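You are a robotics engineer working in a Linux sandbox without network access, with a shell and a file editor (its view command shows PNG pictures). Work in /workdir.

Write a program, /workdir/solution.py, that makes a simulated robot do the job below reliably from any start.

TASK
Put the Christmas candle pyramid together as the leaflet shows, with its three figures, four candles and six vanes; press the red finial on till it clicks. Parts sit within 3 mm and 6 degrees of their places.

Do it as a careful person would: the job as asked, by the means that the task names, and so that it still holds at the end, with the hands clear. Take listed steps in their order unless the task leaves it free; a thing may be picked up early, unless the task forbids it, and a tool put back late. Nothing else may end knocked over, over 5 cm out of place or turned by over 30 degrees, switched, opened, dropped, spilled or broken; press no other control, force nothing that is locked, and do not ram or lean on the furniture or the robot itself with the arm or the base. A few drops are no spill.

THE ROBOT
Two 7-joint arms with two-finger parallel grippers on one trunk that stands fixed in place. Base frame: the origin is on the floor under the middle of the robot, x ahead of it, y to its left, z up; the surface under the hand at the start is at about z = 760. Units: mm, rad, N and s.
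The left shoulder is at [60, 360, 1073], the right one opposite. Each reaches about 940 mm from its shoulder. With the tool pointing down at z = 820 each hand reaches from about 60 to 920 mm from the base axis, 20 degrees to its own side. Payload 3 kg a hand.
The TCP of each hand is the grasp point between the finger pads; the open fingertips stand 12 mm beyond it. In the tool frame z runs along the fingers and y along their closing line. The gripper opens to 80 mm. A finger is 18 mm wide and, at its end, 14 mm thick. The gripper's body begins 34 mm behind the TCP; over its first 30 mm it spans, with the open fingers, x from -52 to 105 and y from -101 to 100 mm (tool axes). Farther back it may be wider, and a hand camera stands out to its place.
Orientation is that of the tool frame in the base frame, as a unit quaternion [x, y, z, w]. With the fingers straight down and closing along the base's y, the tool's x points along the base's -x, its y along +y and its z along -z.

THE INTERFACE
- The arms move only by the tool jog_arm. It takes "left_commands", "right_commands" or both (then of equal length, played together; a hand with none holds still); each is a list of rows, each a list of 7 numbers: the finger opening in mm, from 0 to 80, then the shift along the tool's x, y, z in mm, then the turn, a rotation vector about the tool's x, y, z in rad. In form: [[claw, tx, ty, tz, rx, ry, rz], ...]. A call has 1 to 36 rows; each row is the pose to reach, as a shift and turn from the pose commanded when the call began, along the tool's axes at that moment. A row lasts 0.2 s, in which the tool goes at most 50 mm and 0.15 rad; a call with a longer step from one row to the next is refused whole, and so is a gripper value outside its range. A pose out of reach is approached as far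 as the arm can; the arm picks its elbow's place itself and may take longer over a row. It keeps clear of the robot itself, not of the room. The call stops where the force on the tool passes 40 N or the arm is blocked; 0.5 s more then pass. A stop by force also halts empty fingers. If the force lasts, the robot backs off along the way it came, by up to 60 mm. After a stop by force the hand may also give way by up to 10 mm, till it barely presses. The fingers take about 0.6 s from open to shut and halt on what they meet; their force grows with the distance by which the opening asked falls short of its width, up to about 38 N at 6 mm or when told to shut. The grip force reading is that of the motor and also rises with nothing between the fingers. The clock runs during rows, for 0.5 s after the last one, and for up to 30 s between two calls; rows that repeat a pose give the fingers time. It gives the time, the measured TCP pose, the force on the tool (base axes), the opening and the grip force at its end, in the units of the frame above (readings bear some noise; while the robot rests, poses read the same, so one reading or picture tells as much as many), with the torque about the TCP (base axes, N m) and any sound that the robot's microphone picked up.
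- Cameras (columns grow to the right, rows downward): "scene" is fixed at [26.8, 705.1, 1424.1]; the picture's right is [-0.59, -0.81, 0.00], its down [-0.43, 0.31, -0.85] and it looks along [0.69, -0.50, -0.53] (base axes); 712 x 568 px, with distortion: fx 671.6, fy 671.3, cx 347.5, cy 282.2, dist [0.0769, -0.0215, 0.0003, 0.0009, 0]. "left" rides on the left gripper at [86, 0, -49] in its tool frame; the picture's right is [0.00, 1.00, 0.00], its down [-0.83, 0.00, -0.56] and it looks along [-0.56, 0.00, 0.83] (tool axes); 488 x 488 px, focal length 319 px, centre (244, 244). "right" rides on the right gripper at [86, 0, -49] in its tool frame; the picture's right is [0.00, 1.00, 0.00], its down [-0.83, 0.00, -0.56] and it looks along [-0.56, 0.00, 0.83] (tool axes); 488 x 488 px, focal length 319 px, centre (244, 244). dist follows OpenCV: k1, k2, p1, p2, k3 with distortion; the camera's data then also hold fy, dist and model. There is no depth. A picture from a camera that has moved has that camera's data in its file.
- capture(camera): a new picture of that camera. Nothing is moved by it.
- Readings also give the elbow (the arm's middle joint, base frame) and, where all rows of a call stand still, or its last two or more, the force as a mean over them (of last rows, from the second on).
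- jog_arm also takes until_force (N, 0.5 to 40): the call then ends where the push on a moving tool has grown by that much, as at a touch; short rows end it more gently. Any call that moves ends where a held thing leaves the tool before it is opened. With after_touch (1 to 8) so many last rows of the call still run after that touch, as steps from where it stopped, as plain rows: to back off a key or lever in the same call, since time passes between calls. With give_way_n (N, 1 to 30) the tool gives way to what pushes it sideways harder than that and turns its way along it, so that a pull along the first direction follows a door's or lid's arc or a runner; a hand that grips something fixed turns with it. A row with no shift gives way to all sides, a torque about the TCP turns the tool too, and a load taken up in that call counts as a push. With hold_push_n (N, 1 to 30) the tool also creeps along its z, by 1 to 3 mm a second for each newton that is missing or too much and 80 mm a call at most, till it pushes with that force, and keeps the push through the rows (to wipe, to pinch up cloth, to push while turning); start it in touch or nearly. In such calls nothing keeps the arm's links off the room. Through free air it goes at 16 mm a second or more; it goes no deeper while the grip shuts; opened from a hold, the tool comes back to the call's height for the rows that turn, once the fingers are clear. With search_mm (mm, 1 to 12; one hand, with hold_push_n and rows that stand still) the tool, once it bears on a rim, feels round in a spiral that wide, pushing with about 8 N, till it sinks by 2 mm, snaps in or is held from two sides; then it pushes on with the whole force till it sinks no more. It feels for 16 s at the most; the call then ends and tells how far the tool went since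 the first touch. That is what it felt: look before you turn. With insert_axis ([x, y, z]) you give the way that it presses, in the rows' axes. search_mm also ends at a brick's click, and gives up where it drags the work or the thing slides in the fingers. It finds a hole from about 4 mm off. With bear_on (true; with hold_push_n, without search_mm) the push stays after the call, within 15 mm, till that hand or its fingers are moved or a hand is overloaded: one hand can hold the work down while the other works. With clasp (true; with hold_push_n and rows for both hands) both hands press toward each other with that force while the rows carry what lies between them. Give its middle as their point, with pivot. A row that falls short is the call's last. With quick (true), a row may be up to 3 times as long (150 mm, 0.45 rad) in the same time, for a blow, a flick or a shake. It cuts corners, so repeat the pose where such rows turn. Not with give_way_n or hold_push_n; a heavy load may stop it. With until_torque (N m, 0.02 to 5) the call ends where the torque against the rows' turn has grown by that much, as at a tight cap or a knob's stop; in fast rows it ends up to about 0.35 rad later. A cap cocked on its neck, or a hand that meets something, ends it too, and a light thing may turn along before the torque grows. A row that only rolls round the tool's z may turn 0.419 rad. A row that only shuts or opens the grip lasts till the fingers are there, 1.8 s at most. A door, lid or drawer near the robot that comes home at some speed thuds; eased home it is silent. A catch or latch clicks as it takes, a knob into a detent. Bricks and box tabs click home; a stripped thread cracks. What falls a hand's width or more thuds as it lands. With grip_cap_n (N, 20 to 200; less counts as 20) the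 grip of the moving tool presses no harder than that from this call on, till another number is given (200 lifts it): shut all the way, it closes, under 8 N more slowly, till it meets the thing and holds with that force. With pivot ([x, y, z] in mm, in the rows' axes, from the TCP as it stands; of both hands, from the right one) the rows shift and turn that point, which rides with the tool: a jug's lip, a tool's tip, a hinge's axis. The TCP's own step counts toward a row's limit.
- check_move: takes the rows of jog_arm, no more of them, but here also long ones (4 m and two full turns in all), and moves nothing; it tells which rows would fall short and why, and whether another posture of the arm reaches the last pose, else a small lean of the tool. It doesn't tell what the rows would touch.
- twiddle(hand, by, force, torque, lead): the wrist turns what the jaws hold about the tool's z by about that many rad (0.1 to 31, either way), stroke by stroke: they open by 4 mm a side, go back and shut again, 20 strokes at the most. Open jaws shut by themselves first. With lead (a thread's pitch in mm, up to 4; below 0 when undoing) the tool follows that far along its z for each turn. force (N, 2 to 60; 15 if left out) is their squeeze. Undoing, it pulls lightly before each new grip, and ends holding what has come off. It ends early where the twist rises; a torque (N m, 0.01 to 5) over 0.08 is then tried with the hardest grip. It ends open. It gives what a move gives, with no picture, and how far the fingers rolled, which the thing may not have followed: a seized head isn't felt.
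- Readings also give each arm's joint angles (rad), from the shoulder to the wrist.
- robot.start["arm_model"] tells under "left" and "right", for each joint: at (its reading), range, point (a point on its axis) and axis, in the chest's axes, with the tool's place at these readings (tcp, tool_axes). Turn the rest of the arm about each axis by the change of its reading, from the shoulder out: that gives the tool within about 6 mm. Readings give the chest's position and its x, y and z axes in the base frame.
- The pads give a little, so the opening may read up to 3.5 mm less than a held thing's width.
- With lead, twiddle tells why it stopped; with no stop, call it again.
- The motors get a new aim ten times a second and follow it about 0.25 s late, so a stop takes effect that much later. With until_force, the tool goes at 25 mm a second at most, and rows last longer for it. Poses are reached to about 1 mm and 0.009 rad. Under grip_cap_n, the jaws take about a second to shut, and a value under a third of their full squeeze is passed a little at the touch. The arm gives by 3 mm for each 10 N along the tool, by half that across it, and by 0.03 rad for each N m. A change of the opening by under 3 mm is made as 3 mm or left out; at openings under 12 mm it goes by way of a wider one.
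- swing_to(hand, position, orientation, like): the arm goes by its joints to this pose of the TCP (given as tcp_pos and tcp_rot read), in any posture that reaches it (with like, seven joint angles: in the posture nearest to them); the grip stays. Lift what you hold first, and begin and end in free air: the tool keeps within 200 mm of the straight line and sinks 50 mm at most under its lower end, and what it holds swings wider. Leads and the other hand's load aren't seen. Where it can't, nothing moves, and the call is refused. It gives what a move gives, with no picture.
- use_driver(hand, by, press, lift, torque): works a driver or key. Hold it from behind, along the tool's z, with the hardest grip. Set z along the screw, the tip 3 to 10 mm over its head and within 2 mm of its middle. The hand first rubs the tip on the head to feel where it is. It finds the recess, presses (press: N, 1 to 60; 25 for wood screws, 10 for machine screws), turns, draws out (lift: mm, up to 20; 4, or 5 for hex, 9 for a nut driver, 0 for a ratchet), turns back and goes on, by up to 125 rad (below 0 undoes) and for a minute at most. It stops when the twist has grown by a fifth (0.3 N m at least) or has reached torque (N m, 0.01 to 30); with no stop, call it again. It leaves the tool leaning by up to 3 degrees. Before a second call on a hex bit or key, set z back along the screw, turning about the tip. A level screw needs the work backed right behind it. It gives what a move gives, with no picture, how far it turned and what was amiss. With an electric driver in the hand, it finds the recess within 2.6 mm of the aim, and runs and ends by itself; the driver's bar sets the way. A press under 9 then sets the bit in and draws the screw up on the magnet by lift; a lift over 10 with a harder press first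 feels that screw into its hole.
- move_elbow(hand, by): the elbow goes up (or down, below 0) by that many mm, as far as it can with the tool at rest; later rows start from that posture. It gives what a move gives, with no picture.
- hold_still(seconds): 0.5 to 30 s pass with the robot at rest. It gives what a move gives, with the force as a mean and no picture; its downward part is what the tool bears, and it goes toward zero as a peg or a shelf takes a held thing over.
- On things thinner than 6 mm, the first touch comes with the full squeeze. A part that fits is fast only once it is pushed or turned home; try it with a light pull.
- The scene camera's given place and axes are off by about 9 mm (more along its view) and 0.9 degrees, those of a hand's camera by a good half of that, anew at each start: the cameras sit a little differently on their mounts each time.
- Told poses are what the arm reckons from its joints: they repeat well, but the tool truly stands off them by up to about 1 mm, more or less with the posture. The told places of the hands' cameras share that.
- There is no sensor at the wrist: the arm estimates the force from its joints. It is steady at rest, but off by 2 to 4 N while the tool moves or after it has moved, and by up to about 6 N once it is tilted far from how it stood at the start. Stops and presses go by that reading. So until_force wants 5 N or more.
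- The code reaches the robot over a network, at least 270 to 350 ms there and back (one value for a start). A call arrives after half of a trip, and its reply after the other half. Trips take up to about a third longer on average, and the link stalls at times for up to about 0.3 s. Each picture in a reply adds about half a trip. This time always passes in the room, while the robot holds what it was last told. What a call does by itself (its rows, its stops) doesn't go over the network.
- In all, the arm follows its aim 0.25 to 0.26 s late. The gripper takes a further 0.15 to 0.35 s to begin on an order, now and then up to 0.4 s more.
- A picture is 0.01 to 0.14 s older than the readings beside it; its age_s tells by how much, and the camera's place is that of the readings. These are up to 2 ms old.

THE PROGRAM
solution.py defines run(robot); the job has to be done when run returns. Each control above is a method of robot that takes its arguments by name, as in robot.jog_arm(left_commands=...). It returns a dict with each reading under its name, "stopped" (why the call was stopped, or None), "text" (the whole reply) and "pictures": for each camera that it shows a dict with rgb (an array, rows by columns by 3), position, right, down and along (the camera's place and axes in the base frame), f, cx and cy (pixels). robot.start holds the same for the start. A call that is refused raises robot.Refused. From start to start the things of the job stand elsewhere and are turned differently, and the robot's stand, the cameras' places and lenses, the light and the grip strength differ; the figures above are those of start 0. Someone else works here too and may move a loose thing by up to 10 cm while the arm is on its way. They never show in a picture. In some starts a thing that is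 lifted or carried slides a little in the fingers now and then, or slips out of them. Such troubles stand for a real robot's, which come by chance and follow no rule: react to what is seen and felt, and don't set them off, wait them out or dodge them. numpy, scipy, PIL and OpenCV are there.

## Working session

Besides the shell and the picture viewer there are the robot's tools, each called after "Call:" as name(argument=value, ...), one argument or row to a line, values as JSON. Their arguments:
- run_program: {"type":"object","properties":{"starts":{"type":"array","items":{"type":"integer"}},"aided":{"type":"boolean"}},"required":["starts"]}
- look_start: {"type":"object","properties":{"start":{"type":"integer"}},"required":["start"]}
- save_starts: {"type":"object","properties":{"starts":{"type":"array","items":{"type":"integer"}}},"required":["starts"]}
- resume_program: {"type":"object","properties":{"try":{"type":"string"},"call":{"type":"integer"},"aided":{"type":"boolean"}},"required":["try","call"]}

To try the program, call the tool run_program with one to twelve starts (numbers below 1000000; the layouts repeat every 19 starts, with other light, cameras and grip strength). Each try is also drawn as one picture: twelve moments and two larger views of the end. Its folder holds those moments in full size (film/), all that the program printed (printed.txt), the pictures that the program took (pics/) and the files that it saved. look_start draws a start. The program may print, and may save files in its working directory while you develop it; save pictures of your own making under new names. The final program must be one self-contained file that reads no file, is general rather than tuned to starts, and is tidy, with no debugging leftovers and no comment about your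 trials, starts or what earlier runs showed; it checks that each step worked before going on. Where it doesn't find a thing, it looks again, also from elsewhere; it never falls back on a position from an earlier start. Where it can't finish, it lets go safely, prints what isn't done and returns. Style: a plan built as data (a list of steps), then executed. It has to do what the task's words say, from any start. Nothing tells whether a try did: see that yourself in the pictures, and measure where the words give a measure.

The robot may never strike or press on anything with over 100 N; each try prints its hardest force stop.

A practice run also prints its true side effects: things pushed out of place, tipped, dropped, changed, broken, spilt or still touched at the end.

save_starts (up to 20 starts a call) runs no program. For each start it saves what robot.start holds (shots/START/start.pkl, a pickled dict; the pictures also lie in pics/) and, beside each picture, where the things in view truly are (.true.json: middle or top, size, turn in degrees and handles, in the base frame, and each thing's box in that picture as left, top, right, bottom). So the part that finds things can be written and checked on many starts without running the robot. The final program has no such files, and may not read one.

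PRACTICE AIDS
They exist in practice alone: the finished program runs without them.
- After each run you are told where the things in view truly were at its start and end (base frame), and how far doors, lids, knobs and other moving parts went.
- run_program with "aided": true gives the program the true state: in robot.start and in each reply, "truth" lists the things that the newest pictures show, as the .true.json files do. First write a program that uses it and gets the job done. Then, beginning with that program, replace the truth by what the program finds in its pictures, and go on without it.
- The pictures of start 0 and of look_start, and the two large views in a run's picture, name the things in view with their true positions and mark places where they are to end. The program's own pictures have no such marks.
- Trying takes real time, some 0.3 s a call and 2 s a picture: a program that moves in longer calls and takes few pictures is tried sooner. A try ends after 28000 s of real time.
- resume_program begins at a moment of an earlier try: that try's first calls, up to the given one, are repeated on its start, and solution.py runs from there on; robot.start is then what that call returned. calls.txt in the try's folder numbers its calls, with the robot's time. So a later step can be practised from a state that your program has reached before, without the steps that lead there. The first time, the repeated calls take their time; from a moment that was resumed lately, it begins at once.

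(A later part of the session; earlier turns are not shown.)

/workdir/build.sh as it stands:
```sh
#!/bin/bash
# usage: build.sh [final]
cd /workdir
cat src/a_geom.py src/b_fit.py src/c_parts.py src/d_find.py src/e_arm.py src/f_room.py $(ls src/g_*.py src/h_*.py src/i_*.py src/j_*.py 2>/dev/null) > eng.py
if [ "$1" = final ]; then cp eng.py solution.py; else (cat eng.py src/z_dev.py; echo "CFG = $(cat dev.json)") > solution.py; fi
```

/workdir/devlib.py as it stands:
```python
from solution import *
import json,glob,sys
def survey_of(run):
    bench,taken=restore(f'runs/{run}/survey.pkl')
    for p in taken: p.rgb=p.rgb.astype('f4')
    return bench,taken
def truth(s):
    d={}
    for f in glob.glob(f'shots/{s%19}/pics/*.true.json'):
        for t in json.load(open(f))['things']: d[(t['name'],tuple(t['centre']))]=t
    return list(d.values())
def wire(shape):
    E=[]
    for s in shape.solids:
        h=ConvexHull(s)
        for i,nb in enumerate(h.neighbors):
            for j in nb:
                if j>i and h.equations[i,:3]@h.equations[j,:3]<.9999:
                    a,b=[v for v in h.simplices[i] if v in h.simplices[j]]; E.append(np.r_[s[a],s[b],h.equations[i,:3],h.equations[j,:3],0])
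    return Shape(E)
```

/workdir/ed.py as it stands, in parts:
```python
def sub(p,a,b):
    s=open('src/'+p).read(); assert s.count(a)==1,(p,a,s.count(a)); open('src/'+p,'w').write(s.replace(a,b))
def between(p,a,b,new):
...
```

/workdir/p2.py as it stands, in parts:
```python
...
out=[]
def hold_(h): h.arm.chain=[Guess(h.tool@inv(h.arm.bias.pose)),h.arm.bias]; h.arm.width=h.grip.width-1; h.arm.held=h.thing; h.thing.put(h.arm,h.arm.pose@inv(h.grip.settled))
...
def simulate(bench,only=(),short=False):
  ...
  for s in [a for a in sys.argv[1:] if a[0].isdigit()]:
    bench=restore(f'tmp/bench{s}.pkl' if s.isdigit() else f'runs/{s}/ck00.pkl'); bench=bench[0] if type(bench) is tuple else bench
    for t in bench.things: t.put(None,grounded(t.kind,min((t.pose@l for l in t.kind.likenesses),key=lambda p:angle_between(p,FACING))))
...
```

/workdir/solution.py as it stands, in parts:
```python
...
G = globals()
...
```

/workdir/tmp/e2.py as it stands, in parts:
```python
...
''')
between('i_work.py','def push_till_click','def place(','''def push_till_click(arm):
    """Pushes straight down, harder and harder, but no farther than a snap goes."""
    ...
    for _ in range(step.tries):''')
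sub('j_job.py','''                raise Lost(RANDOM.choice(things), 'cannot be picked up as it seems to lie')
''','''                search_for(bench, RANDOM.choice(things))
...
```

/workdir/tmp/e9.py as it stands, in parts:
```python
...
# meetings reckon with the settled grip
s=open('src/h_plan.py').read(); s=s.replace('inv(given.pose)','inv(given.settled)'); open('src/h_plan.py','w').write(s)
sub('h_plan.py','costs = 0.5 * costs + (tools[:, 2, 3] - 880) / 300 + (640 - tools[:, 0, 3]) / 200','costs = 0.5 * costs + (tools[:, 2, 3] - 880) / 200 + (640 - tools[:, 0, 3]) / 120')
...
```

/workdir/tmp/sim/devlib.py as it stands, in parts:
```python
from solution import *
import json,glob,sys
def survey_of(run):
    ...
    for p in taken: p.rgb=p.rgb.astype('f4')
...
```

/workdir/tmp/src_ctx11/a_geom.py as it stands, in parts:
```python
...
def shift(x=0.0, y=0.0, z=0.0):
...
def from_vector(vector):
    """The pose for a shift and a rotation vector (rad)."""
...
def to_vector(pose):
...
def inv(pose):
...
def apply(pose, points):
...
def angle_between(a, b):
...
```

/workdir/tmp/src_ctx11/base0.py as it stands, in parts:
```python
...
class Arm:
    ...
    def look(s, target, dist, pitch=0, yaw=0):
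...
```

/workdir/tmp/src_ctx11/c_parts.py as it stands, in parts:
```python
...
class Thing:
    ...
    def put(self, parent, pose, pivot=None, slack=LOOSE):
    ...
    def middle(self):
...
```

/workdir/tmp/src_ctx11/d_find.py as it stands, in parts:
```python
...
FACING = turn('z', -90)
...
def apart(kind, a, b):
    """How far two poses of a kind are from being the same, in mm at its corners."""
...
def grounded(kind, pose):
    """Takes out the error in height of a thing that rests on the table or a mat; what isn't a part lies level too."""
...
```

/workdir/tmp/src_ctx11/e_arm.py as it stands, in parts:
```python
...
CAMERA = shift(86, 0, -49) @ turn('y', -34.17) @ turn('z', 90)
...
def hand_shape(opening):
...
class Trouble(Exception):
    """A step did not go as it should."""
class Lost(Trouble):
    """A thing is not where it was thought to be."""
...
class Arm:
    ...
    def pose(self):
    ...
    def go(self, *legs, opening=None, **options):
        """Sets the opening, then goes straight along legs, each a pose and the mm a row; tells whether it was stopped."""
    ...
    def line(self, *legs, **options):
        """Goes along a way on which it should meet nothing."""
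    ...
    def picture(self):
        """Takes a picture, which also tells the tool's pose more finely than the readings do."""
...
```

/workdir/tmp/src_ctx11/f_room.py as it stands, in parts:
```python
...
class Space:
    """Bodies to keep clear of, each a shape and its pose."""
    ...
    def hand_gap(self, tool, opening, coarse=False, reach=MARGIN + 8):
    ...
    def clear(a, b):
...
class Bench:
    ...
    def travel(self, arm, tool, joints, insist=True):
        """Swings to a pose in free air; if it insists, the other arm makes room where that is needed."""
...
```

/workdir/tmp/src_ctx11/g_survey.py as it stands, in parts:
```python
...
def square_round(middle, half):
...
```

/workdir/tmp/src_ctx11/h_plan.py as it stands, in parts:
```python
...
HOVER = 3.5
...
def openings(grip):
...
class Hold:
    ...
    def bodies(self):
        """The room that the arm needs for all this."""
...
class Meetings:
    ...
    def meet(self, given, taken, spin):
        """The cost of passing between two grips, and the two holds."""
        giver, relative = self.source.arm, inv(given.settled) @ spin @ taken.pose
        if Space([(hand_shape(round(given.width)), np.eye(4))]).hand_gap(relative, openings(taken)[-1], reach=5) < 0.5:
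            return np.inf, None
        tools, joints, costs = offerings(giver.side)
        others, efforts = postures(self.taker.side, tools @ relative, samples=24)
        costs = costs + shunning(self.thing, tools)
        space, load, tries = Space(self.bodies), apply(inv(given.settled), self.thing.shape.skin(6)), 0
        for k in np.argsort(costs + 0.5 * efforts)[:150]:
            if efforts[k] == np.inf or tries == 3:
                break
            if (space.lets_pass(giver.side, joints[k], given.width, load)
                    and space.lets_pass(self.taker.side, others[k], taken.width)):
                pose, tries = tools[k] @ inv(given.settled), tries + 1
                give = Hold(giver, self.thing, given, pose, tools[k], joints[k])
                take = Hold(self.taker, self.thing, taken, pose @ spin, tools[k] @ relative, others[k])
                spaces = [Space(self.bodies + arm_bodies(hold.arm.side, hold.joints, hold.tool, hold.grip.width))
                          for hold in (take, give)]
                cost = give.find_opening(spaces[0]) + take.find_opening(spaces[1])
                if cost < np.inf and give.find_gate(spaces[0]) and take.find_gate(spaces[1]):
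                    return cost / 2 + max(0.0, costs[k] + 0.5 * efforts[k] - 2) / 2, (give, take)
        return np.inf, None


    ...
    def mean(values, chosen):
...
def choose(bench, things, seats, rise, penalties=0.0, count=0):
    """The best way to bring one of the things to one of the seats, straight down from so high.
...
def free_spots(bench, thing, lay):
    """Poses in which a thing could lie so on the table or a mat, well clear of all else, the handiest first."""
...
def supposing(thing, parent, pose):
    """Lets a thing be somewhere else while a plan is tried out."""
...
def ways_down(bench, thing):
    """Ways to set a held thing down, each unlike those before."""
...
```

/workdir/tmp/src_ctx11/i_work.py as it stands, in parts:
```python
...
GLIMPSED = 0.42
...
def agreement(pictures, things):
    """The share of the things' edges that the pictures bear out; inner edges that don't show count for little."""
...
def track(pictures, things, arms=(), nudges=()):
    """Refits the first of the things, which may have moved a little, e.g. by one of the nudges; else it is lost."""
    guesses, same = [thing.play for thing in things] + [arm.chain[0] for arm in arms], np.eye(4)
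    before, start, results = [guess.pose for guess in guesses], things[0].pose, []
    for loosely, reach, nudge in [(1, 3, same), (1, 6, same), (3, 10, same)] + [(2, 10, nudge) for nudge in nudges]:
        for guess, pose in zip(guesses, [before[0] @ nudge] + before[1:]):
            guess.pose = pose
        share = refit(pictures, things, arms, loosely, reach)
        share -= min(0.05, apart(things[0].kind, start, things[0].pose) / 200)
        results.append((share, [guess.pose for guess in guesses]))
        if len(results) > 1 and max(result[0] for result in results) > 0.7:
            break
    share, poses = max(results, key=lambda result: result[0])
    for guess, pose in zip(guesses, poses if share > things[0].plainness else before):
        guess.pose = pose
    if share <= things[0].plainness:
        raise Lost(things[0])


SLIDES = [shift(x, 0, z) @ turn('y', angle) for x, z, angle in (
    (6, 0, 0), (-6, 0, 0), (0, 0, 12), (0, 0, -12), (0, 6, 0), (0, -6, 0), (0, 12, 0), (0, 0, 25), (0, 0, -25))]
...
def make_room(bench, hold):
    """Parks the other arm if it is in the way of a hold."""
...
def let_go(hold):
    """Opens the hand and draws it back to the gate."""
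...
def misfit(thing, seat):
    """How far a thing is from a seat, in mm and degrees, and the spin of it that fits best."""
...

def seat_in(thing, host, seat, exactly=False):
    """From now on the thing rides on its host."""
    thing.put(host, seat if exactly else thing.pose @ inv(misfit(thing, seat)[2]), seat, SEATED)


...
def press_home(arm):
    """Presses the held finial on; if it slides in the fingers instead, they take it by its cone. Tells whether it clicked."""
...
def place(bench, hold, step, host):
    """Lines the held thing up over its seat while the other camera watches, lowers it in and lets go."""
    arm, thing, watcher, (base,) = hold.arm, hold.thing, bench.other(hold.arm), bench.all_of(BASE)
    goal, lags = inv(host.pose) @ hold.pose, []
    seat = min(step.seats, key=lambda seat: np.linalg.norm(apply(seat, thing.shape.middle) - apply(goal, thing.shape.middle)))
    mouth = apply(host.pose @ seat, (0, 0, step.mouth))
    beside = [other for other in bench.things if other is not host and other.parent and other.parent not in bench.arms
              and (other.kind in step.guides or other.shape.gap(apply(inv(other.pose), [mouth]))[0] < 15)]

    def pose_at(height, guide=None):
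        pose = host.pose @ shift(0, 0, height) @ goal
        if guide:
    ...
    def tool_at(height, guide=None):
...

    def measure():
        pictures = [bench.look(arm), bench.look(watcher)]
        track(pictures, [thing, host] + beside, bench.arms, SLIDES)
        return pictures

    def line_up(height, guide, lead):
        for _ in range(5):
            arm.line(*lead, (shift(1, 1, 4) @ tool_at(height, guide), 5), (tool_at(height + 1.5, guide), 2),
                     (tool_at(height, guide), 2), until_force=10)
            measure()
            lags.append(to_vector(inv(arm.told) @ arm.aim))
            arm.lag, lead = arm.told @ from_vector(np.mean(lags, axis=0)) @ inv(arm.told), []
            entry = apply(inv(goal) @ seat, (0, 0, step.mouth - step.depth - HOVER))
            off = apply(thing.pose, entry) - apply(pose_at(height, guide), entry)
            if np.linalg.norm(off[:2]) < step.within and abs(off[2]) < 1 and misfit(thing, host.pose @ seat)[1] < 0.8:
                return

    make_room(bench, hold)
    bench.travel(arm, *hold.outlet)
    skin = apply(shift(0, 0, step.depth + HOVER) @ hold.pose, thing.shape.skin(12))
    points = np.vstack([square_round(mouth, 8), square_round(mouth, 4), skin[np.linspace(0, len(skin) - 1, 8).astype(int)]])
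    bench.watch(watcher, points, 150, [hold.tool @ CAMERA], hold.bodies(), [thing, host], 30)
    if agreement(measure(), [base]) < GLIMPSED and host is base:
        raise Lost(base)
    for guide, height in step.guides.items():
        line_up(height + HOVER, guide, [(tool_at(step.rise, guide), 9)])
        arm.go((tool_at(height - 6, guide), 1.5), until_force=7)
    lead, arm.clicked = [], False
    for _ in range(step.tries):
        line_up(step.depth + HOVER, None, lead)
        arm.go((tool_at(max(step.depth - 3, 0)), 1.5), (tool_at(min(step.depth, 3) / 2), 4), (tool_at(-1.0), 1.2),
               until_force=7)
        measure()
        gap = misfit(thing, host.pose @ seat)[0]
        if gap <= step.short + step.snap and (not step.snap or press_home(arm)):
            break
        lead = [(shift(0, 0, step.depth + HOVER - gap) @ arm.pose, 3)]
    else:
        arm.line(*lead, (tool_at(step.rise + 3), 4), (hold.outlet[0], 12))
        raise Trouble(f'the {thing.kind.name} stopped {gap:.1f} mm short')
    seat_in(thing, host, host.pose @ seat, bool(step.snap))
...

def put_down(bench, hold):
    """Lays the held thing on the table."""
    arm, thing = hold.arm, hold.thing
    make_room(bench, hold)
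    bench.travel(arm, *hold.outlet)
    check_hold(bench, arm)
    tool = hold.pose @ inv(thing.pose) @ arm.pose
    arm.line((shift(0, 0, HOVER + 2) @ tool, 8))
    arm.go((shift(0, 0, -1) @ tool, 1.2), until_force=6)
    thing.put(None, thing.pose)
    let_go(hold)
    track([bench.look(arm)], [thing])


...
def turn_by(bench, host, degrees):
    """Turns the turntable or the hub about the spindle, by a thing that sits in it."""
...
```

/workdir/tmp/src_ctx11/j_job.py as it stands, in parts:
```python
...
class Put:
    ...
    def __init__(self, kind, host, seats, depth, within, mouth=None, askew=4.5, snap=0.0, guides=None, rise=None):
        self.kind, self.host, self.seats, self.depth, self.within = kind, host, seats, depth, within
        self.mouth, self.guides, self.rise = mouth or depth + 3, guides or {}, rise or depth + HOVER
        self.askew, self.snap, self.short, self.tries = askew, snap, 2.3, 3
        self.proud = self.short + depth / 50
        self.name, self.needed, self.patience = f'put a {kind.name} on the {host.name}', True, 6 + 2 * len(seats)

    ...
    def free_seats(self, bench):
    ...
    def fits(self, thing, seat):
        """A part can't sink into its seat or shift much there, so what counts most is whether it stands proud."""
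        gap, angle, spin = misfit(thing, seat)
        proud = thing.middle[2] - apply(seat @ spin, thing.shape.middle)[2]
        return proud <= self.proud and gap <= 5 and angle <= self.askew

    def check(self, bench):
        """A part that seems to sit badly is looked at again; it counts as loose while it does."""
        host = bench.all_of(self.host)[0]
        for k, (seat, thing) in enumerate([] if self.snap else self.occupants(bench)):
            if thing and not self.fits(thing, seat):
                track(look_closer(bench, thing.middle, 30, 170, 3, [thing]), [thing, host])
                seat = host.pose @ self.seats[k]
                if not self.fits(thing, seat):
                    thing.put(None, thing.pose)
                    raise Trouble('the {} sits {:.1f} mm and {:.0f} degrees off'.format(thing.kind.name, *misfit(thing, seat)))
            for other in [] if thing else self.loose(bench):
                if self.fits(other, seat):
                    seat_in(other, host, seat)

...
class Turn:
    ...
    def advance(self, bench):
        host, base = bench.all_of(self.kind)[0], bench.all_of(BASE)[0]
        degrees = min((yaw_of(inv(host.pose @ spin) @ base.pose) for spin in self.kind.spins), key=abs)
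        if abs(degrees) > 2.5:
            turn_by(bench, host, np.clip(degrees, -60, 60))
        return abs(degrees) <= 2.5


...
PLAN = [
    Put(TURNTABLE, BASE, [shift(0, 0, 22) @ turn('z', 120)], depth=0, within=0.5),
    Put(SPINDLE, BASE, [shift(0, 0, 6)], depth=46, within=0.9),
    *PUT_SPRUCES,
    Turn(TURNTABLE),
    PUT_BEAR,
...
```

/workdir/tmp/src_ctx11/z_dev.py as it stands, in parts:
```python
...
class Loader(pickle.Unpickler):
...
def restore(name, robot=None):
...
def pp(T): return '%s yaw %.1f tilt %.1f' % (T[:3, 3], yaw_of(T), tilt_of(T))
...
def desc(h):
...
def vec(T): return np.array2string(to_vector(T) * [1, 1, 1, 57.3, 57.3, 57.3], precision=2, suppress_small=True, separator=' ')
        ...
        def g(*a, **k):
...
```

```bash
cd /workdir; cat > tmp/e_ctx11.py <<'EOF'
import sys; sys.path.insert(0,'/workdir')
from ed import *
# A
sub('h_plan.py','''        if Space([(hand_shape(round(given.width)), np.eye(4))]).hand_gap(relative, openings(taken)[-1], reach=5) < 0.5:
            return np.inf, None
''','''        hand = Space([(hand_shape(round(given.width)), np.eye(4))])
        if min(hand.hand_gap(relative, width, reach=5) for width in (openings(taken)[-1], taken.width - 1)) < 0.5:
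            return np.inf, None
''')
# D
sub('i_work.py','''        share -= min(0.05, apart(things[0].kind, start, things[0].pose) / 200)
''','''        share -= min(0.05, 0.03 * (nudge is not same) + apart(things[0].kind, start, things[0].pose) / 200)
''')
sub('j_job.py','''        if abs(degrees) > 2.5:
            turn_by(bench, host, np.clip(degrees, -60, 60))
        return abs(degrees) <= 2.5
''','''        if abs(degrees) <= 2:
            return True
        turn_by(bench, host, np.clip(degrees, -60, 60))
        return False
''')
# C
sub('i_work.py','''def seat_in(thing''','''def shortfall(thing, seat):
    """How far a thing is from home; it can't sink into its seat or shift much there, so its height counts most."""
    gap, _, spin = misfit(thing, seat)
    return max(thing.middle[2] - apply(seat @ spin, thing.shape.middle)[2], gap / 2)


def seat_in(thing''')
between('j_job.py','''        """A part can't sink into its seat''','''    def check(self''','''        return shortfall(thing, seat) <= self.short + self.depth / 50 and misfit(thing, seat)[1] <= self.askew

''')
sub('j_job.py','''        self.proud = self.short + depth / 50
''','')
# B
between('i_work.py','''    def measure():''','''def put_down(''','''    def measure():
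        pictures = [bench.look(arm), bench.look(watcher)]
        track(pictures + earlier, [thing, host] + beside, [watcher] if earlier else bench.arms, SLIDES)
        return pictures

    def watch():
        skin = apply(shift(0, 0, step.depth + HOVER) @ hold.pose, thing.shape.skin(12))
        points = np.vstack([square_round(mouth, 8), square_round(mouth, 4), skin[np.linspace(0, len(skin) - 1, 8).astype(int)]])
        cameras = [hold.tool @ CAMERA] + [picture.pose for picture in earlier] * 2
        bench.watch(watcher, points, 150, cameras, hold.bodies(), [thing, host], 30)

    def line_up(height, guide=None, *lead):
        for _ in range(5):
            arm.line(*lead, (shift(1, 1, 4) @ tool_at(height, guide), 5), (tool_at(height + 1.5, guide), 2),
                     (tool_at(height, guide), 2), until_force=10)
            measure()
            lags.append(to_vector(inv(arm.told) @ arm.aim))
            arm.lag, lead = arm.told @ from_vector(np.mean(lags, axis=0)) @ inv(arm.told), []
            entry = apply(inv(goal) @ seat, (0, 0, step.mouth - step.depth - HOVER))
            off = apply(thing.pose, entry) - apply(pose_at(height, guide), entry)
            if np.linalg.norm(off[:2]) < step.within and abs(off[2]) < 1 and misfit(thing, host.pose @ seat)[1] < 0.8:
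                return

    make_room(bench, hold)
    bench.travel(arm, *hold.outlet)
    watch()
    if agreement(measure(), [base]) < GLIMPSED and host is base:
        raise Lost(base)
    for guide, height in step.guides.items():
        line_up(height + HOVER, guide, (tool_at(step.rise, guide), 9))
        arm.go((tool_at(height - 6, guide), 1.5), until_force=7)
    arm.clicked = False
    for again in range(step.tries):
        if again:
            earlier += measure()[1:]
            with contextlib.suppress(Trouble):
                watch()
        line_up(step.depth + HOVER)
        earlier.clear()
        arm.go((tool_at(max(step.depth - 3, 0)), 1.5), (tool_at(min(step.depth, 3) / 2), 4), (tool_at(-1.0), 1.2),
               until_force=7)
        measure()
        short = shortfall(thing, host.pose @ seat)
        if short <= step.short + step.snap and (not step.snap or press_home(arm)):
            break
        arm.line((shift(0, 0, 1 + max(step.depth + HOVER - short, 0)) @ arm.pose, 3), until_force=14)
    else:
        arm.line((tool_at(step.rise + 3), 4), (hold.outlet[0], 12))
        raise Trouble(f'the {thing.kind.name} stopped {short:.1f} mm short')
    seat_in(thing, host, host.pose @ seat, bool(step.snap))
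    let_go(hold)
    measure()


''')
sub('i_work.py','''    goal, lags = inv(host.pose) @ hold.pose, []''','''    goal, lags, earlier = inv(host.pose) @ hold.pose, [], []''')
sub('i_work.py','''    """Lines the held thing up over its seat while the other camera watches, lowers it in and lets go."""''','''    """Lines the held thing up over its seat while the other camera watches, lowers it in and lets go.

    If it doesn't go in, that camera adds a view from another side to its earlier one."""''')
EOF
python3 tmp/e_ctx11.py && ./build.sh && grep -n "proud" src/*.py; grep -n "def apart" -A8 src/*.py; (time ./py p2.py 035_start98 035_start88 035_start90 finial -s) 2>&1 | tail -20
```

```text
src/d_find.py:115:def apart(kind, a, b):
src/d_find.py-116-    """How far two poses of a kind are from being the same, in mm at its corners."""
src/d_find.py-117-    corners = kind.shape._prepare().corners[::len(kind.shape.corners) // 12 + 1]
src/d_find.py-118-    moved = np.einsum('sij,pj->spi', (b @ np.array(kind.likenesses))[:, :3], np.c_[corners, np.ones(len(corners))])
src/d_find.py-119-    return np.linalg.norm(moved - apply(a, corners), axis=2).max(1).min()
src/d_find.py-120-
src/d_find.py-121-
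src/d_find.py-122-def proposals(kind, evidence, fallen, most):
src/d_find.py-123-    """The poses at which the colours suit the kind best, at most so many for each of its rests.
start 035_start98 by 20
finial     7s (725,-437 t90) r[w19 o35 at [-5  0  6] lean 22 az 328] => l[w19 o35 at [-1  0 25] lean 61 az 152] -> az0 lean 9/149 o16
start 035_start88 by 71
finial     5s (900,-341 t119) r[w19 o35 at [-4  0 -5] lean 10 az 154] => l[w19 o35 at [ 0  0 25] lean 40 az 100] -> az0 lean 0/31 o16
start 035_start90 by 119
finial     3s (801,-229 t89) r[w19 o35 at [-5  0 -2] lean 2 az 284] => l[w19 o35 at [ 0  0 25] lean 64 az 114] -> az0 lean 0/314 o16

real	0m16.500s
user	0m23.374s
sys	0m0.266s
```

```bash
cd /workdir; grep -n "choose finial" runs/035_start*/log.txt | cut -c1-230; sed -n 1,118p src/e_arm.py | grep -n -A40 "^PAD"
```

```text
runs/035_start101/log.txt:706: 754  1253s choose finial cost 13.3 [ 906.69 -305.27  855.54] yaw -124.1 tilt 92.1 inhand => l[w19 o35 at [-4  0 23] lean 63 az 161] -> l[w19 o35 at [-4  0 23] lean 40 az 128]
runs/035_start101/log.txt:719: 767  1277s choose finial cost 6.7 [ 635.73 -174.07  875.57] yaw -36.0 tilt 27.0 inhand  -> l[w19 o35 at [-4  0 24] lean 42 az 131]
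runs/035_start105/log.txt:755: 764  1432s choose finial cost 7.6 [ 696.25 -328.08  779.45] yaw -57.4 tilt 88.8 r[w19 o35 at [-5  0 -2] lean 2 az 174] => l[w19 o35 at [-1  0 25] lean 50 az 140] -> l[w19 o35 at [-1  0 25] lean 10 az
runs/035_start105/log.txt:765: 773  1449s choose finial cost 5.9 [ 697.41 -327.59  818.5 ] yaw 17.0 tilt 88.3 inhand => l[w19 o29 at [-1  0 25] lean 60 az 110] -> l[w19 o35 at [-1  0 25] lean 10 az 134]
runs/035_start105/log.txt:778: 786  1475s choose finial cost 1.0 [ 641.54 -175.92  878.36] yaw 9.6 tilt 59.3 inhand  -> l[w19 o35 at [-2  0 25] lean 9 az 128]
runs/035_start106/log.txt:721: 774  1367s choose finial cost 9.0 [ 855.88 -279.09  779.45] yaw -101.0 tilt 89.8 r[w19 o35 at [-5  0 -2] lean 2 az 252] => l[w19 o35 at [-1  0 25] lean 50 az 140] -> l[w19 o35 at [-1  0 25] lean 10 a
runs/035_start106/log.txt:731: 783  1386s choose finial cost 5.6 [ 856.32 -278.65  805.47] yaw 46.5 tilt 89.0 inhand => l[w19 o35 at [-1  0 25] lean 49 az 140] -> l[w19 o35 at [-1  0 25] lean 10 az 147]
runs/035_start106/log.txt:748: 800  1415s choose finial cost 1.0 [ 635.92 -176.54  877.69] yaw -40.0 tilt 39.8 inhand  -> l[w19 o35 at [-1  0 25] lean 10 az 151]
runs/035_start114/log.txt:870: 937  1759s choose finial cost 7.0 [ 868.26 -351.76  779.47] yaw -156.6 tilt 90.1 r[w19 o35 at [-5  0 -2] lean 14 az 203] => l[w19 o35 at [-1  0 25] lean 57 az 104] -> l[w19 o35 at [-1  0 25] lean 10 
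runs/035_start114/log.txt:879: 945  1774s choose finial cost 6.4 [ 867.4  -352.42  817.22] yaw 34.4 tilt 87.1 inhand => l[w19 o29 at [ 0  0 25] lean 57 az 98] -> l[w19 o35 at [ 0  0 25] lean 0 az 285]
runs/035_start114/log.txt:891: 957  1796s choose finial cost 1.0 [ 639.82 -176.64  876.7 ] yaw 8.1 tilt 56.7 inhand  -> l[w18 o34 at [-1  0 25] lean 1 az 127]
runs/035_start116/log.txt:982:1098  1959s choose finial cost 18.8 [ 690.75 -327.88  779.42] yaw -164.3 tilt 90.1 r[w19 o25 at [-6  0 22] lean 30 az 99]  -> r[w19 o35 at [-6  0 21] lean 60 az 214]
runs/035_start116/log.txt:996:1113  1994s choose finial cost 7.3 [ 695.41 -231.71  779.45] yaw -111.2 tilt 89.3 r[w19 o35 at [-5  0 -2] lean 1 az 249] => l[w19 o35 at [-1  0 25] lean 50 az 80] -> l[w19 o35 at [-1  0 25] lean 10 az
runs/035_start116/log.txt:1005:1121  2019s choose finial cost 5.5 [ 695.67 -229.23  817.45] yaw 54.1 tilt 88.8 inhand => l[w19 o35 at [-1  0 25] lean 48 az 120] -> l[w19 o35 at [-1  0 25] lean 10 az 144]
runs/035_start116/log.txt:1018:1134  2040s choose finial cost 0.8 [ 636.89 -175.39  879.87] yaw -26.0 tilt 38.5 inhand  -> l[w19 o35 at [-2  0 26] lean 12 az 142]
runs/035_start88/log.txt:789: 822  1564s choose finial cost 9.3 [ 885.49 -338.58  778.8 ] yaw -110.6 tilt 119.9 r[w19 o35 at [-4  0 -5] lean 10 az 154] => l[w19 o35 at [-1  0 25] lean 81 az 127] -> l[w19 o35 at [-1  0 25] lean 10 
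runs/035_start88/log.txt:816: 846  1624s choose finial cost 6.1 [ 892.74 -308.25  808.53] yaw -115.8 tilt 89.8 inhand  -> r[w19 o35 at [-5 -8 18] lean 41 az 179]
runs/035_start88/log.txt:817: 846  1624s choose finial cost 7.2 [582.   -49.43 769.45] yaw -90.0 tilt 90.0 r[w19 o35 at [-5  0 -2] lean 0 az 173] => l[w19 o35 at [-1  0 25] lean 50 az 140] -> l[w19 o35 at [-1  0 25] lean 10 az 139
runs/035_start88/log.txt:825: 853  1643s choose finial cost 7.1 [582.06 -49.9  770.02] yaw -90.0 tilt 89.7 r[w19 o35 at [-5  0 -2] lean 0 az 186] => l[w19 o35 at [-1  0 25] lean 50 az 140] -> l[w19 o35 at [-1  0 25] lean 10 az 139
runs/035_start88/log.txt:834: 861  1657s choose finial cost 5.9 [582.55 -50.5  798.9 ] yaw 17.4 tilt 88.9 inhand => l[w19 o29 at [-1  0 25] lean 44 az 107] -> l[w19 o35 at [-1  0 25] lean 10 az 139]
runs/035_start88/log.txt:850: 877  1683s choose finial cost 1.0 [ 639.11 -177.01  880.23] yaw 29.8 tilt 47.5 inhand  -> l[w19 o35 at [ 0  0 25] lean 6 az 149]
runs/035_start90/log.txt:757: 810  1423s choose finial cost 8.1 [ 818.97 -233.09  779.44] yaw -102.1 tilt 89.0 r[w19 o35 at [-5  0 -2] lean 2 az 284] => l[w19 o35 at [ 0  0 25] lean 48 az 98] -> l[w19 o35 at [ 0  0 25] lean 0 az 1
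runs/035_start90/log.txt:770: 824  1454s choose finial cost 12.4 [ 810.06 -235.38  779.62] yaw -104.0 tilt 90.5 r[w19 o35 at [-5  0 -2] lean 3 az 246] => l[w19 o35 at [ 0  0 25] lean 48 az 98] -> l[w19 o35 at [ 0  0 25] lean 0 az 
runs/035_start90/log.txt:779: 832  1477s choose finial cost 5.4 [ 809.57 -235.3   825.11] yaw 96.6 tilt 88.9 inhand => l[w19 o35 at [-1  0 25] lean 48 az 138] -> l[w19 o35 at [-1  0 25] lean 10 az 139]
runs/035_start90/log.txt:791: 844  1497s choose finial cost 0.9 [ 635.03 -174.67  879.09] yaw -39.3 tilt 39.0 inhand  -> l[w18 o34 at [ 0  0 25] lean 9 az 26]
runs/035_start92/log.txt:655: 706  1258s choose finial cost 9.3 [ 750.39 -374.63  779.45] yaw -98.2 tilt 89.4 r[w19 o35 at [-5  0  7] lean 11 az 344] => l[w19 o35 at [ 2  0 25] lean 53 az 115] -> l[w19 o35 at [ 2  0 25] lean 20 az
runs/035_start92/log.txt:666: 716  1278s choose finial cost 5.7 [ 750.25 -374.88  826.43] yaw 102.6 tilt 89.5 inhand => l[w19 o35 at [-1  0 25] lean 71 az 110] -> l[w19 o35 at [-1  0 25] lean 10 az 156]
runs/035_start92/log.txt:680: 730  1301s choose finial cost 1.1 [ 641.28 -183.9   873.94] yaw 10.3 tilt 69.9 inhand  -> l[w19 o35 at [ 0  0 25] lean 10 az 154]
runs/035_start93/log.txt:808: 853  1642s choose finial cost 9.2 [ 907.36 -261.79  806.88] yaw -111.9 tilt 82.1 inhand => l[w19 o35 at [-4  0 24] lean 53 az 89] -> l[w19 o35 at [-3  0 24] lean 30 az 157]
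runs/035_start93/log.txt:822: 867  1666s choose finial cost 4.1 [ 638.11 -167.83  876.37] yaw -62.6 tilt 30.2 inhand  -> l[w19 o35 at [-3  0 25] lean 32 az 92]
runs/035_start96/log.txt:699: 766  1387s choose finial cost 7.5 [ 869.79 -488.49  779.44] yaw -68.8 tilt 89.4 r[w19 o35 at [-4  0 -5] lean 31 az 214] => l[w19 o35 at [-2  0 25] lean 49 az 128] -> l[w19 o35 at [-2  0 25] lean 20 az
runs/035_start96/log.txt:708: 774  1404s choose finial cost 5.6 [ 870.25 -489.92  828.56] yaw 106.6 tilt 89.4 inhand => l[w19 o35 at [-2  0 25] lean 72 az 61] -> l[w19 o35 at [-2  0 25] lean 20 az 146]
runs/035_start96/log.txt:723: 789  1432s choose finial cost 2.5 [643.25 181.55 877.8 ] yaw -52.0 tilt 73.5 inhand  -> l[w19 o35 at [-5  0 25] lean 27 az 148]
runs/035_start98/log.txt:647: 717  1299s choose finial cost 7.3 [ 742.99 -439.43  779.66] yaw -94.7 tilt 90.6 r[w19 o35 at [-5  0  6] lean 22 az 328] => l[w19 o35 at [-1  0 25] lean 61 az 152] -> l[w19 o35 at [-1  0 25] lean 10 az
runs/035_start98/log.txt:652: 720  1311s choose finial cost 10.7 [ 749.23 -442.79  779.19] yaw -95.2 tilt 89.6 r[w19 o35 at [-5  0  7] lean 14 az 313] => l[w19 o35 at [ 2  0 25] lean 53 az 115] -> l[w19 o35 at [ 2  0 25] lean 20 a
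runs/035_start98/log.txt:661: 728  1323s choose finial cost 6.4 [ 748.44 -443.23  830.2 ] yaw 103.5 tilt 86.7 inhand => l[w19 o35 at [ 0  0 25] lean 54 az 177] -> l[w19 o35 at [ 0  0 25] lean 0 az 128]
runs/035_start98/log.txt:673: 739  1342s choose finial cost 1.7 [ 642.51 -178.72  873.09] yaw -110.4 tilt 54.1 inhand  -> l[w19 o35 at [ 0  0 25] lean 0 az 128]
runs/035_start98/log.txt:676: 740  1345s choose finial cost 1.7 [ 646.97 -183.06  886.8 ] yaw -110.1 tilt 54.7 inhand  -> l[w19 o35 at [ 0  0 25] lean 0 az 128]
runs/035_start98/log.txt:679: 741  1347s choose finial cost 1.7 [ 644.3  -179.48  888.9 ] yaw -110.0 tilt 54.4 inhand  -> l[w19 o35 at [ 0  0 25] lean 0 az 128]
runs/035_start98/log.txt:682: 742  1350s choose finial cost 1.7 [ 642.06 -174.78  892.53] yaw -110.1 tilt 54.2 inhand  -> l[w19 o35 at [ 0  0 25] lean 0 az 128]
runs/035_start98/log.txt:685: 743  1352s choose finial cost 1.7 [ 639.62 -171.56  894.78] yaw -110.2 tilt 54.1 inhand  -> l[w19 o35 at [ 0  0 25] lean 0 az 128]
runs/035_start98/log.txt:688: 744  1354s choose finial cost 4.7 [ 638.19 -168.06  897.24] yaw -110.1 tilt 54.0 inhand  -> l[w19 o35 at [ 0  0 25] lean 0 az 128]
runs/035_start98/log.txt:691: 745  1357s choose finial cost 4.7 [ 635.23 -164.    899.44] yaw -110.1 tilt 53.7 inhand  -> l[w19 o35 at [ 0  0 25] lean 0 az 128]
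runs/035_start99/log.txt:707: 775  1432s choose finial cost 3.2 [ 903.74 -183.23  937.08] yaw -96.5 tilt 56.4 inhand  -> r[w19 o35 at [ 3  4 27] lean 30 az 198]
```

```bash
cd /workdir; cat > tmp/ho.py <<'EOF'
import sys; sys.argv=[sys.argv[0]]+sys.argv[1:]
from p2 import *
import p2
def hand_over(bench,g,t):
    rel=inv(g.tool)@t.tool; sp=Space([(hand_shape(round(g.grip.width)),np.eye(4))])
    out.append('=> '+desc(t)+' GAPS open %.1f shut %.1f cross %.0f'%(sp.hand_gap(rel,t.opening,reach=15),sp.hand_gap(rel,t.grip.width-1,reach=15),np.degrees(np.arccos(abs(rel[1,1]))))); g.arm.held=None; hold_(t)
S.hand_over=hand_over
for s in [a for a in sys.argv[1:] if a[0].isdigit()]:
    bench=restore(f'runs/{s}/ck00.pkl'); bench=bench[0] if type(bench) is tuple else bench
    for t in bench.things: t.put(None,grounded(t.kind,min((t.pose@l for l in t.kind.likenesses),key=lambda p:angle_between(p,FACING))))
    print('start',s); simulate(bench,[a for a in sys.argv[1:] if a[0].isalpha()],'-s' in sys.argv)
EOF
(./py tmp/ho.py 035_start98 035_start92 035_start96 035_start105 035_start106 035_start101 035_start93 035_start114 035_start116 035_start99 finial -s > tmp/ho1.txt 2>&1 &) ; ./py tmp/ho.py 035_start98 035_start88 035_start90 vane -s 2>&1 | cut -c1-260; cat tmp/ho1.txt; grep -n "PAD\b\|^FINGER\|^PALM\|def hand_shape\|def hand_points" -A3 src/e_arm.py | head -60
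```

```text
start 035_start98
vane      16s (586,-231 t89) r[w2 o21 at [ 67 -13   5] lean 26 az 163] ROUGH skew 11 => l[w12 o28 at [ 5  0 15] lean 45 az 75] GAPS open 15.0 shut 15.0 cross 60 -> az89 lean 0/12 o15
start 035_start88
vane       4s (605,13 t89) l[w33 o49 at [ 2 -9  2] lean 1 az 292] => r[w2 o18 at [61 -1 11] lean 77 az 272] GAPS open 12.5 shut 13.8 cross 30 -> az270 lean 97/256 o15
vane       3s (760,-264 t42) r[w18 o34 at [ 2 -7 24] lean 13 az 96] => l[w2 o18 at [58  3 13] lean 90 az 130] GAPS open 7.0 shut 7.0 cross 90 -> az30 lean 59/120 o15
vane      15s (715,-176 t75) r[w2 o23 at [ 68 -14   5] lean 27 az 186] ROUGH skew 18 => l[w12 o28 at [ 5  0 15] lean 76 az 70] GAPS open 15.0 shut 15.0 cross 60 -> az90 lean 0/2 o15
vane       8s (823,-417 t81) r[w2 o17 at [ 69 -16   5] lean 23 az 176] ROUGH skew 22 => l[w12 o28 at [ 5  0 16] lean 48 az 148] GAPS open 15.0 shut 15.0 cross 60 -> az150 lean 0/142 o15
start 035_start90
vane       4s (818,-160 t89) r[w33 o49 at [ 3 -8  2] lean 11 az 165] => l[w2 o18 at [59  3 13] lean 92 az 129] GAPS open 15.0 shut 15.0 cross 30 -> az29 lean 61/102 o15
vane       7s (792,-58 t4) r[w18 o34 at [ 2 -7 24] lean 27 az 276] => l[w2 o18 at [58  3 13] lean 40 az 120] GAPS open 7.0 shut 7.0 cross 90 -> az89 lean 60/179 o15
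vane       4s (901,-258 t68) r[w18 o28 at [ 2 -8 24] lean 31 az 173] => l[w2 o18 at [60  3 13] lean 47 az 140] GAPS open 4.8 shut 4.8 cross 90 -> az149 lean 64/206 o15
start 035_start98
finial    11s (725,-437 t90) r[w19 o35 at [-5  0  6] lean 22 az 328] => l[w19 o35 at [-1  0 25] lean 61 az 152] GAPS open 3.5 shut 0.6 cross 90 -> az0 lean 9/149 o16
start 035_start92
start 035_start96
finial     4s (886,-481 t89) r[w19 o35 at [-4  0 -4] lean 31 az 214] => l[w19 o35 at [-2  0 25] lean 49 az 128] GAPS open 10.5 shut 6.8 cross 90 -> az0 lean 20/149 o16
/workdir/tmp/ho.py:6: RuntimeWarning: invalid value encountered in arccos
  out.append('=> '+desc(t)+' GAPS open %.1f shut %.1f cross %.0f'%(sp.hand_gap(rel,t.opening,reach=15),sp.hand_gap(rel,t.grip.width-1,reach=15),np.degrees(np.arccos(abs(rel[1,1]))))); g.arm.held=None; hold_(t)
start 035_start105
finial     5s (711,-318 t88) r[w19 o35 at [-5  0 -2] lean 2 az 174] => l[w19 o35 at [-1  0 25] lean 50 az 140] GAPS open 4.8 shut 4.8 cross nan -> az0 lean 10/150 o16
start 035_start106
finial     6s (873,-282 t89) r[w19 o35 at [-5  0 -2] lean 2 az 252] => l[w19 o35 at [-1  0 25] lean 50 az 140] GAPS open 4.8 shut 4.8 cross nan -> az0 lean 9/149 o16
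start 035_start101
finial    16s (893,-295 t88) r[w19 o35 at [6 7 4] lean 25 az 148] ROUGH skew 0 DOWN (582,-100 t90) (600,-100 t90) r[w19 o35 at [-5  0 -2] lean 2 az 270] => l[w19 o35 at [-1  0 25] lean 50 az 140] GAPS open 4.8 shut 4.8 cross 0 -> az0 lean 10/149 o16
start 035_start93
finial    19s (897,-268 t90) r[w28 o44 at [-9  6 12] lean 38 az 191] ROUGH skew 0 DOWN (612,13 t90) (600,0 t90) r[w19 o35 at [-5  0 -2] lean 0 az 328] => l[w19 o35 at [ 0  0 25] lean 40 az 120] GAPS open 3.0 shut 5.6 cross 90 -> az0 lean 0/117 o16
start 035_start114
finial    12s (861,-335 t90) r[w19 o35 at [-5  0 -2] lean 14 az 203] => l[w19 o35 at [ 0  0 25] lean 48 az 98] GAPS open 3.0 shut 5.6 cross 90 -> az0 lean 0/116 o16
start 035_start116
start 035_start99
85:FINGER, PAD = finger()
86:PALM = Shape([], loft([at_height(rectangle(*size, 9), z)
87-                       for size, z in (((62, 196), -100), ((47, 204), -72), ((40, 202), -34))]).solids)
88-FITTINGS = Shape([], (box(-52, -20, -15, 15, -82, -43) + box(-30, 30, -88, 88, -160, -100)
89-                      + box(-13, 13, -13, 13, -13, 13).at(shift(91, 0, -65) @ turn('y', -34))
--
101:def hand_shape(opening):
102-    return FINGER.copies(finger_poses(opening)) + PALM + FITTINGS
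103-
104-
--
106:def hand_points(opening, coarse=False):
107-    """Points over the hand, and the distance that each has to keep from things."""
108-    fingers = np.vstack([apply(pose, FINGER.skin(8 if coarse else 3.5)) for pose in finger_poses(opening)])
109-    palm = np.vstack([shape.skin(16 if coarse else 8) for shape in (PALM, FITTINGS)])
```

```bash
cd /workdir; cat > tmp/e2.py <<'EOF'
import sys; sys.path.insert(0,'/workdir')
from ed import *
sub('h_plan.py','''        if min(hand.hand_gap(relative, width, reach=5) for width in (openings(taken)[-1], taken.width - 1)) < 0.5:
''','''        if hand.hand_gap(relative, openings(taken)[-1], reach=5) < 0.5 or hand.hand_gap(relative, taken.width - 1, reach=5) < 2.5:
''')
EOF
python3 tmp/e2.py; ./build.sh; sed -i 's/np.arccos(abs(rel\[1,1\]))/np.arccos(min(1,abs(rel[1,1])))/' tmp/ho.py
(./py tmp/ho.py 035_start98 035_start92 035_start116 035_start99 034_start80 034_start81 034_start82 finial > tmp/ho1.txt 2>&1 &) ; ls runs | grep 034_; ./py tmp/ho.py $(ls runs | grep 034_ | head -8) finial 2>&1 | cut -c1-260; cat tmp/ho1.txt
```

```text
034_start81
034_start82
034_start83
034_start84
034_start85
034_start86
034_start87
034_start89
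034_start91
034_start94
034_start95
034_start97
start 034_start81
finial     8s (735,-207 t90) r[w37 o53 at [ 9 -5 19] lean 35 az 189] ROUGH skew 0 => l[w19 o35 at [-2  0 21] lean 72 az 99] GAPS open 3.3 shut 3.3 cross 78 -> az0 lean 29/149 o16
start 034_start82
finial    13s (893,-294 t85) r[w19 o35 at [-4  0 10] lean 25 az 145] SETDOWN FAIL the finial had to be put down, as there was no way on with this grip [ 908.25 -305.    769.38] yaw 140.2 tilt 85.4
start 034_start83
finial    14s (825,-281 t90) r[w19 o35 at [-5  0  8] lean 3 az 311] DOWN (582,0 t90) (600,0 t90) r[w19 o35 at [-5  0 -2] lean 0 az 180] => l[w19 o35 at [ 0  0 25] lean 64 az 114] GAPS open 3.0 shut 5.6 cross 90 -> az0 lean 0/151 o16
start 034_start84
finial     0s (893,-264 t52) r[w19 o35 at [-2  0 25] lean 33 az 158] -> az0 lean 20/214 o16
start 034_start85
finial     2s (691,-421 t89) r[w19 o35 at [-5  0 -2] lean 2 az 343] => l[w19 o35 at [-1  0 25] lean 74 az 71] GAPS open 4.8 shut 4.8 cross 0 -> az0 lean 10/147 o16
start 034_start86
finial     1s (711,-319 t89) r[w19 o25 at [-6  0 21] lean 30 az 26] -> az0 lean 59/234 o16
start 034_start87
finial     3s (873,-282 t90) r[w19 o25 at [-5  0 -2] lean 4 az 262] => l[w19 o35 at [-1  0 25] lean 50 az 140] GAPS open 4.8 shut 4.8 cross 0 -> az0 lean 10/149 o16
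start 034_start89
finial     1s (718,-320 t90) r[w19 o29 at [-5  0 22] lean 40 az 236] -> az0 lean 49/245 o16
start 035_start98
finial     9s (725,-437 t90) r[w19 o35 at [-5  0 -2] lean 1 az 218] => l[w19 o35 at [-1  0 25] lean 50 az 140] GAPS open 4.8 shut 4.8 cross 0 -> az0 lean 9/149 o16
start 035_start92
finial     2s (732,-372 t89) r[w19 o35 at [-5  0 22] lean 39 az 173] -> az0 lean 49/244 o16
start 035_start116
finial     2s (685,-310 t90) r[w19 o25 at [-6  0 22] lean 30 az 99] -> az0 lean 59/244 o16
start 035_start99
finial     2s (889,-178 t53) r[w20 o36 at [ 5  6 26] lean 31 az 168] ROUGH skew 0 -> az0 lean 25/224 o16
Traceback (most recent call last):
  File "/workdir/tmp/ho.py", line 9, in <module>
    bench=restore(f'runs/{s}/ck00.pkl'); bench=bench[0] if type(bench) is tuple else bench
  File "/workdir/solution.py", line 2501, in restore
    with open(name, 'rb') as f:
         ~~~~^^^^^^^^^^^^
FileNotFoundError: [Errno 2] No such file or directory: 'runs/034_start80/ck00.pkl'
```

```bash
cd /workdir; grep -n "finial" runs/034_start82/log.txt | grep -v track | cut -c1-260; cat > tmp/d82.py <<'EOF'
from p2 import *
bench=restore('runs/034_start82/ck00.pkl'); bench=bench[0] if type(bench) is tuple else bench
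for t in bench.things: t.put(None,grounded(t.kind,min((t.pose@l for l in t.kind.likenesses),key=lambda p:angle_between(p,FACING))))
def sd(bench,arm):
    th=arm.held; print('SETDOWN', pp(th.pose), 'grip', vec(inv(th.pose)@arm.pose))
    for lay in th.kind.lays: print('spots',len(free_spots(bench,th,lay)), [np.round(p[:2,3]) for p in free_spots(bench,th,lay)[::8]][:10])
    step=PLAN[15]
    for way in ways_down(bench,th):
        with supposing(th,None,way[3].pose):
            r=choose(bench,[th],step.free_seats(bench),step.rise)
        print(pp(way[3].pose), desc(way[3]), 'pass' if way[2] else '', r and r[0], flush=True)
S.set_down=sd
simulate(bench,['finial'])
EOF
./py tmp/d82.py 2>&1 | cut -c1-250
```

```text
43:  65   117s seek finial [('1.04', [894, -295, 771], 85)]
703: 749  1295s choose finial cost 3.7 [ 906.1  -304.87  871.27] yaw 134.4 tilt 86.9 inhand  -> r[w19 o35 at [-6  0  9] lean 29 az 135]
704: 749  1295s choose finial cost 12.8 [ 612.73 -113.    769.45] yaw 135.0 tilt 90.0 r[w19 o35 at [-5  0 22] lean 40 az 135]  -> r[w19 o35 at [-5  0 22] lean 50 az 224]
714: 758  1316s choose finial cost 7.8 [ 612.17 -114.19  771.01] yaw -32.2 tilt 90.3 r[w19 o35 at [4 0 5] lean 40 az 314] => l[w19 o35 at [-2  0 25] lean 62 az 143] -> l[w19 o35 at [-2  0 25] lean 20 az 143]
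724: 767  1333s choose finial cost 5.6 [ 575.11 -130.2   811.23] yaw 135.6 tilt 91.3 inhand => l[w19 o35 at [-2  0 25] lean 78 az 163] -> l[w19 o35 at [-2  0 25] lean 20 az 143]
738: 781  1360s choose finial cost 0.9 [ 641.89 -179.67  875.56] yaw -89.2 tilt 85.5 inhand  -> l[w19 o35 at [-3  0 24] lean 19 az 140]
SETDOWN [ 908.25 -305.    769.38] yaw 140.2 tilt 85.4 grip [ -4.33   0.    10.5    0.   120.01   0.  ]
spots 29 [array([ 600., -100.]), array([ 640., -220.]), array([680., 320.]), array([ 680., -100.])]
spots 212 [array([ 582., -100.]), array([582., 140.]), array([587., -27.]), array([ 640., -142.]), array([627., 187.]), array([667., 187.]), array([600.,  62.]), array([ 627., -207.]), array([613.,  93.]), array([640., 242.])]
finial    23s (893,-294 t85) r[w19 o35 at [-4  0 10] lean 25 az 145] FAIL the finial had to be put down, as there was no way on with this grip [ 908.25 -305.    769.38] yaw 140.2 tilt 85.4
```

```bash
cd /workdir; grep CHECKPOINT runs/035_start92/log.txt | head -5; cat runs/035_start92/calls.txt | sed -n 1,3p; cat > tmp/x_retry.py <<'EOF'
import sys as _sys
_real = G['shortfall']; _done = set()
def _short(thing, seat, _real=_real, _done=_done, _sys=_sys, G=G):
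    v = _real(thing, seat)
    if _sys._getframe(1).f_code.co_name == 'place':
        G['say']('SHORT', thing.kind.name, round(v, 2))
        if thing not in _done:
            _done.add(thing); return 2.4
    return v
G['shortfall'] = _short
EOF
echo '{"from":"035_start92/ck01.pkl","first":1,"until":3,"exec":"tmp/x_retry.py"}' > dev.json; ./build.sh; tail -c 200 solution.py
```

```text
  65   125s CHECKPOINT 0 call 65 real 422
  92   193s CHECKPOINT 1 call 92 real 514
 121   241s CHECKPOINT 2 call 121 real 597
 146   282s CHECKPOINT 3 call 146 real 652
 169   322s CHECKPOINT 4 call 169 real 699
1 0.2 s capture
2 2.9 s swing_to
3 3.3 s capture
'], 'real %.0f' % (time.time() - t), 'cpu %.0f' % time.process_time(), 'MB', resource.getrusage(0).ru_maxrss // 1024)
CFG = {"from":"035_start92/ck01.pkl","first":1,"until":3,"exec":"tmp/x_retry.py"}
```

Call:
resume_program(
  try="035_start92",
  call=92,
)

```text
start 92: the program ran to its end; ended at 343 s after 93 calls; force stops 0; side effects: none; picture: runs/036_start92/film.png
truly, at the start (base frame, mm): pyramid base middle [770.0, 20.0, 776.0], turned -90.0 degrees; pyramid turntable middle [700.0, 250.0, 785.0], turned -90.0 degrees; pyramid spindle middle [848.0, 413.0, 874.0], turned -90.0 degrees; little bear middle [586.0, 338.0, 776.0], turned 63.0 degrees; little spruce middle [713.0, 347.0, 803.0], turned 148.0 degrees; little spruce middle [809.0, 427.0, 803.0], turned -176.0 degrees; turned pillar middle [848.0, 457.0, 849.0], turned -90.0 degrees; turned pillar middle [848.0, 369.0, 849.0], turned -90.0 degrees; cross beam middle [649.0, -346.0, 776.0], turned -87.0 degrees; pyramid candle middle [848.0, 325.0, 807.0], turned -90.0 degrees; pyramid candle middle [848.0, 281.0, 807.0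], turned -90.0 degrees; pyramid candle middle [848.0, 237.0, 807.0], turned -90.0 degrees; pyramid candle middle [848.0, 193.0, 807.0], turned -90.0 degrees; rotor hub middle [648.0, -176.0, 783.0], turned 32.0 degrees; rotor vane middle [802.0, -154.0, 789.0], turned 3.0 degrees; rotor vane middle [805.0, -205.0, 789.0], turned 3.0 degrees
truly, at the end (base frame, mm): pyramid base middle [770.0, 20.0, 776.0], turned -90.0 degrees; pyramid turntable middle [771.0, 19.0, 797.0], turned 31.0 degrees; pyramid spindle middle [770.0, 20.0, 870.0], turned -134.0 degrees; little bear middle [586.0, 338.0, 776.0], turned 63.0 degrees; little spruce middle [790.0, 54.0, 819.0], turned 159.0 degrees; little spruce middle [809.0, 427.0, 803.0], turned -176.0 degrees; turned pillar middle [848.0, 457.0, 849.0], turned -90.0 degrees; turned pillar middle [848.0, 369.0, 849.0], turned -90.0 degrees; cross beam middle [649.0, -346.0, 776.0], turned -87.0 degrees; pyramid candle middle [848.0, 325.0, 807.0], turned -90.0 degrees; pyramid candle middle [848.0, 281.0, 807.0], turned -90.0 degrees; pyramid candle middle [848.0, 237.0, 807.0], turned -90.0 degrees; pyramid candle middle [848.0, 193.0, 807.0], turned -90.0 degrees; rotor hub middle [648.0, -176.0, 783.0], turned 32.0 degrees; rotor vane middle [802.0, -154.0, 789.0], turned 3.0 degrees; rotor vane middle [805.0, -205.0, 789.0], turned 3.0 degrees
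ALL STEPS DONE
calls 185 sim 341.6 real 199 cpu 13 MB 200
```

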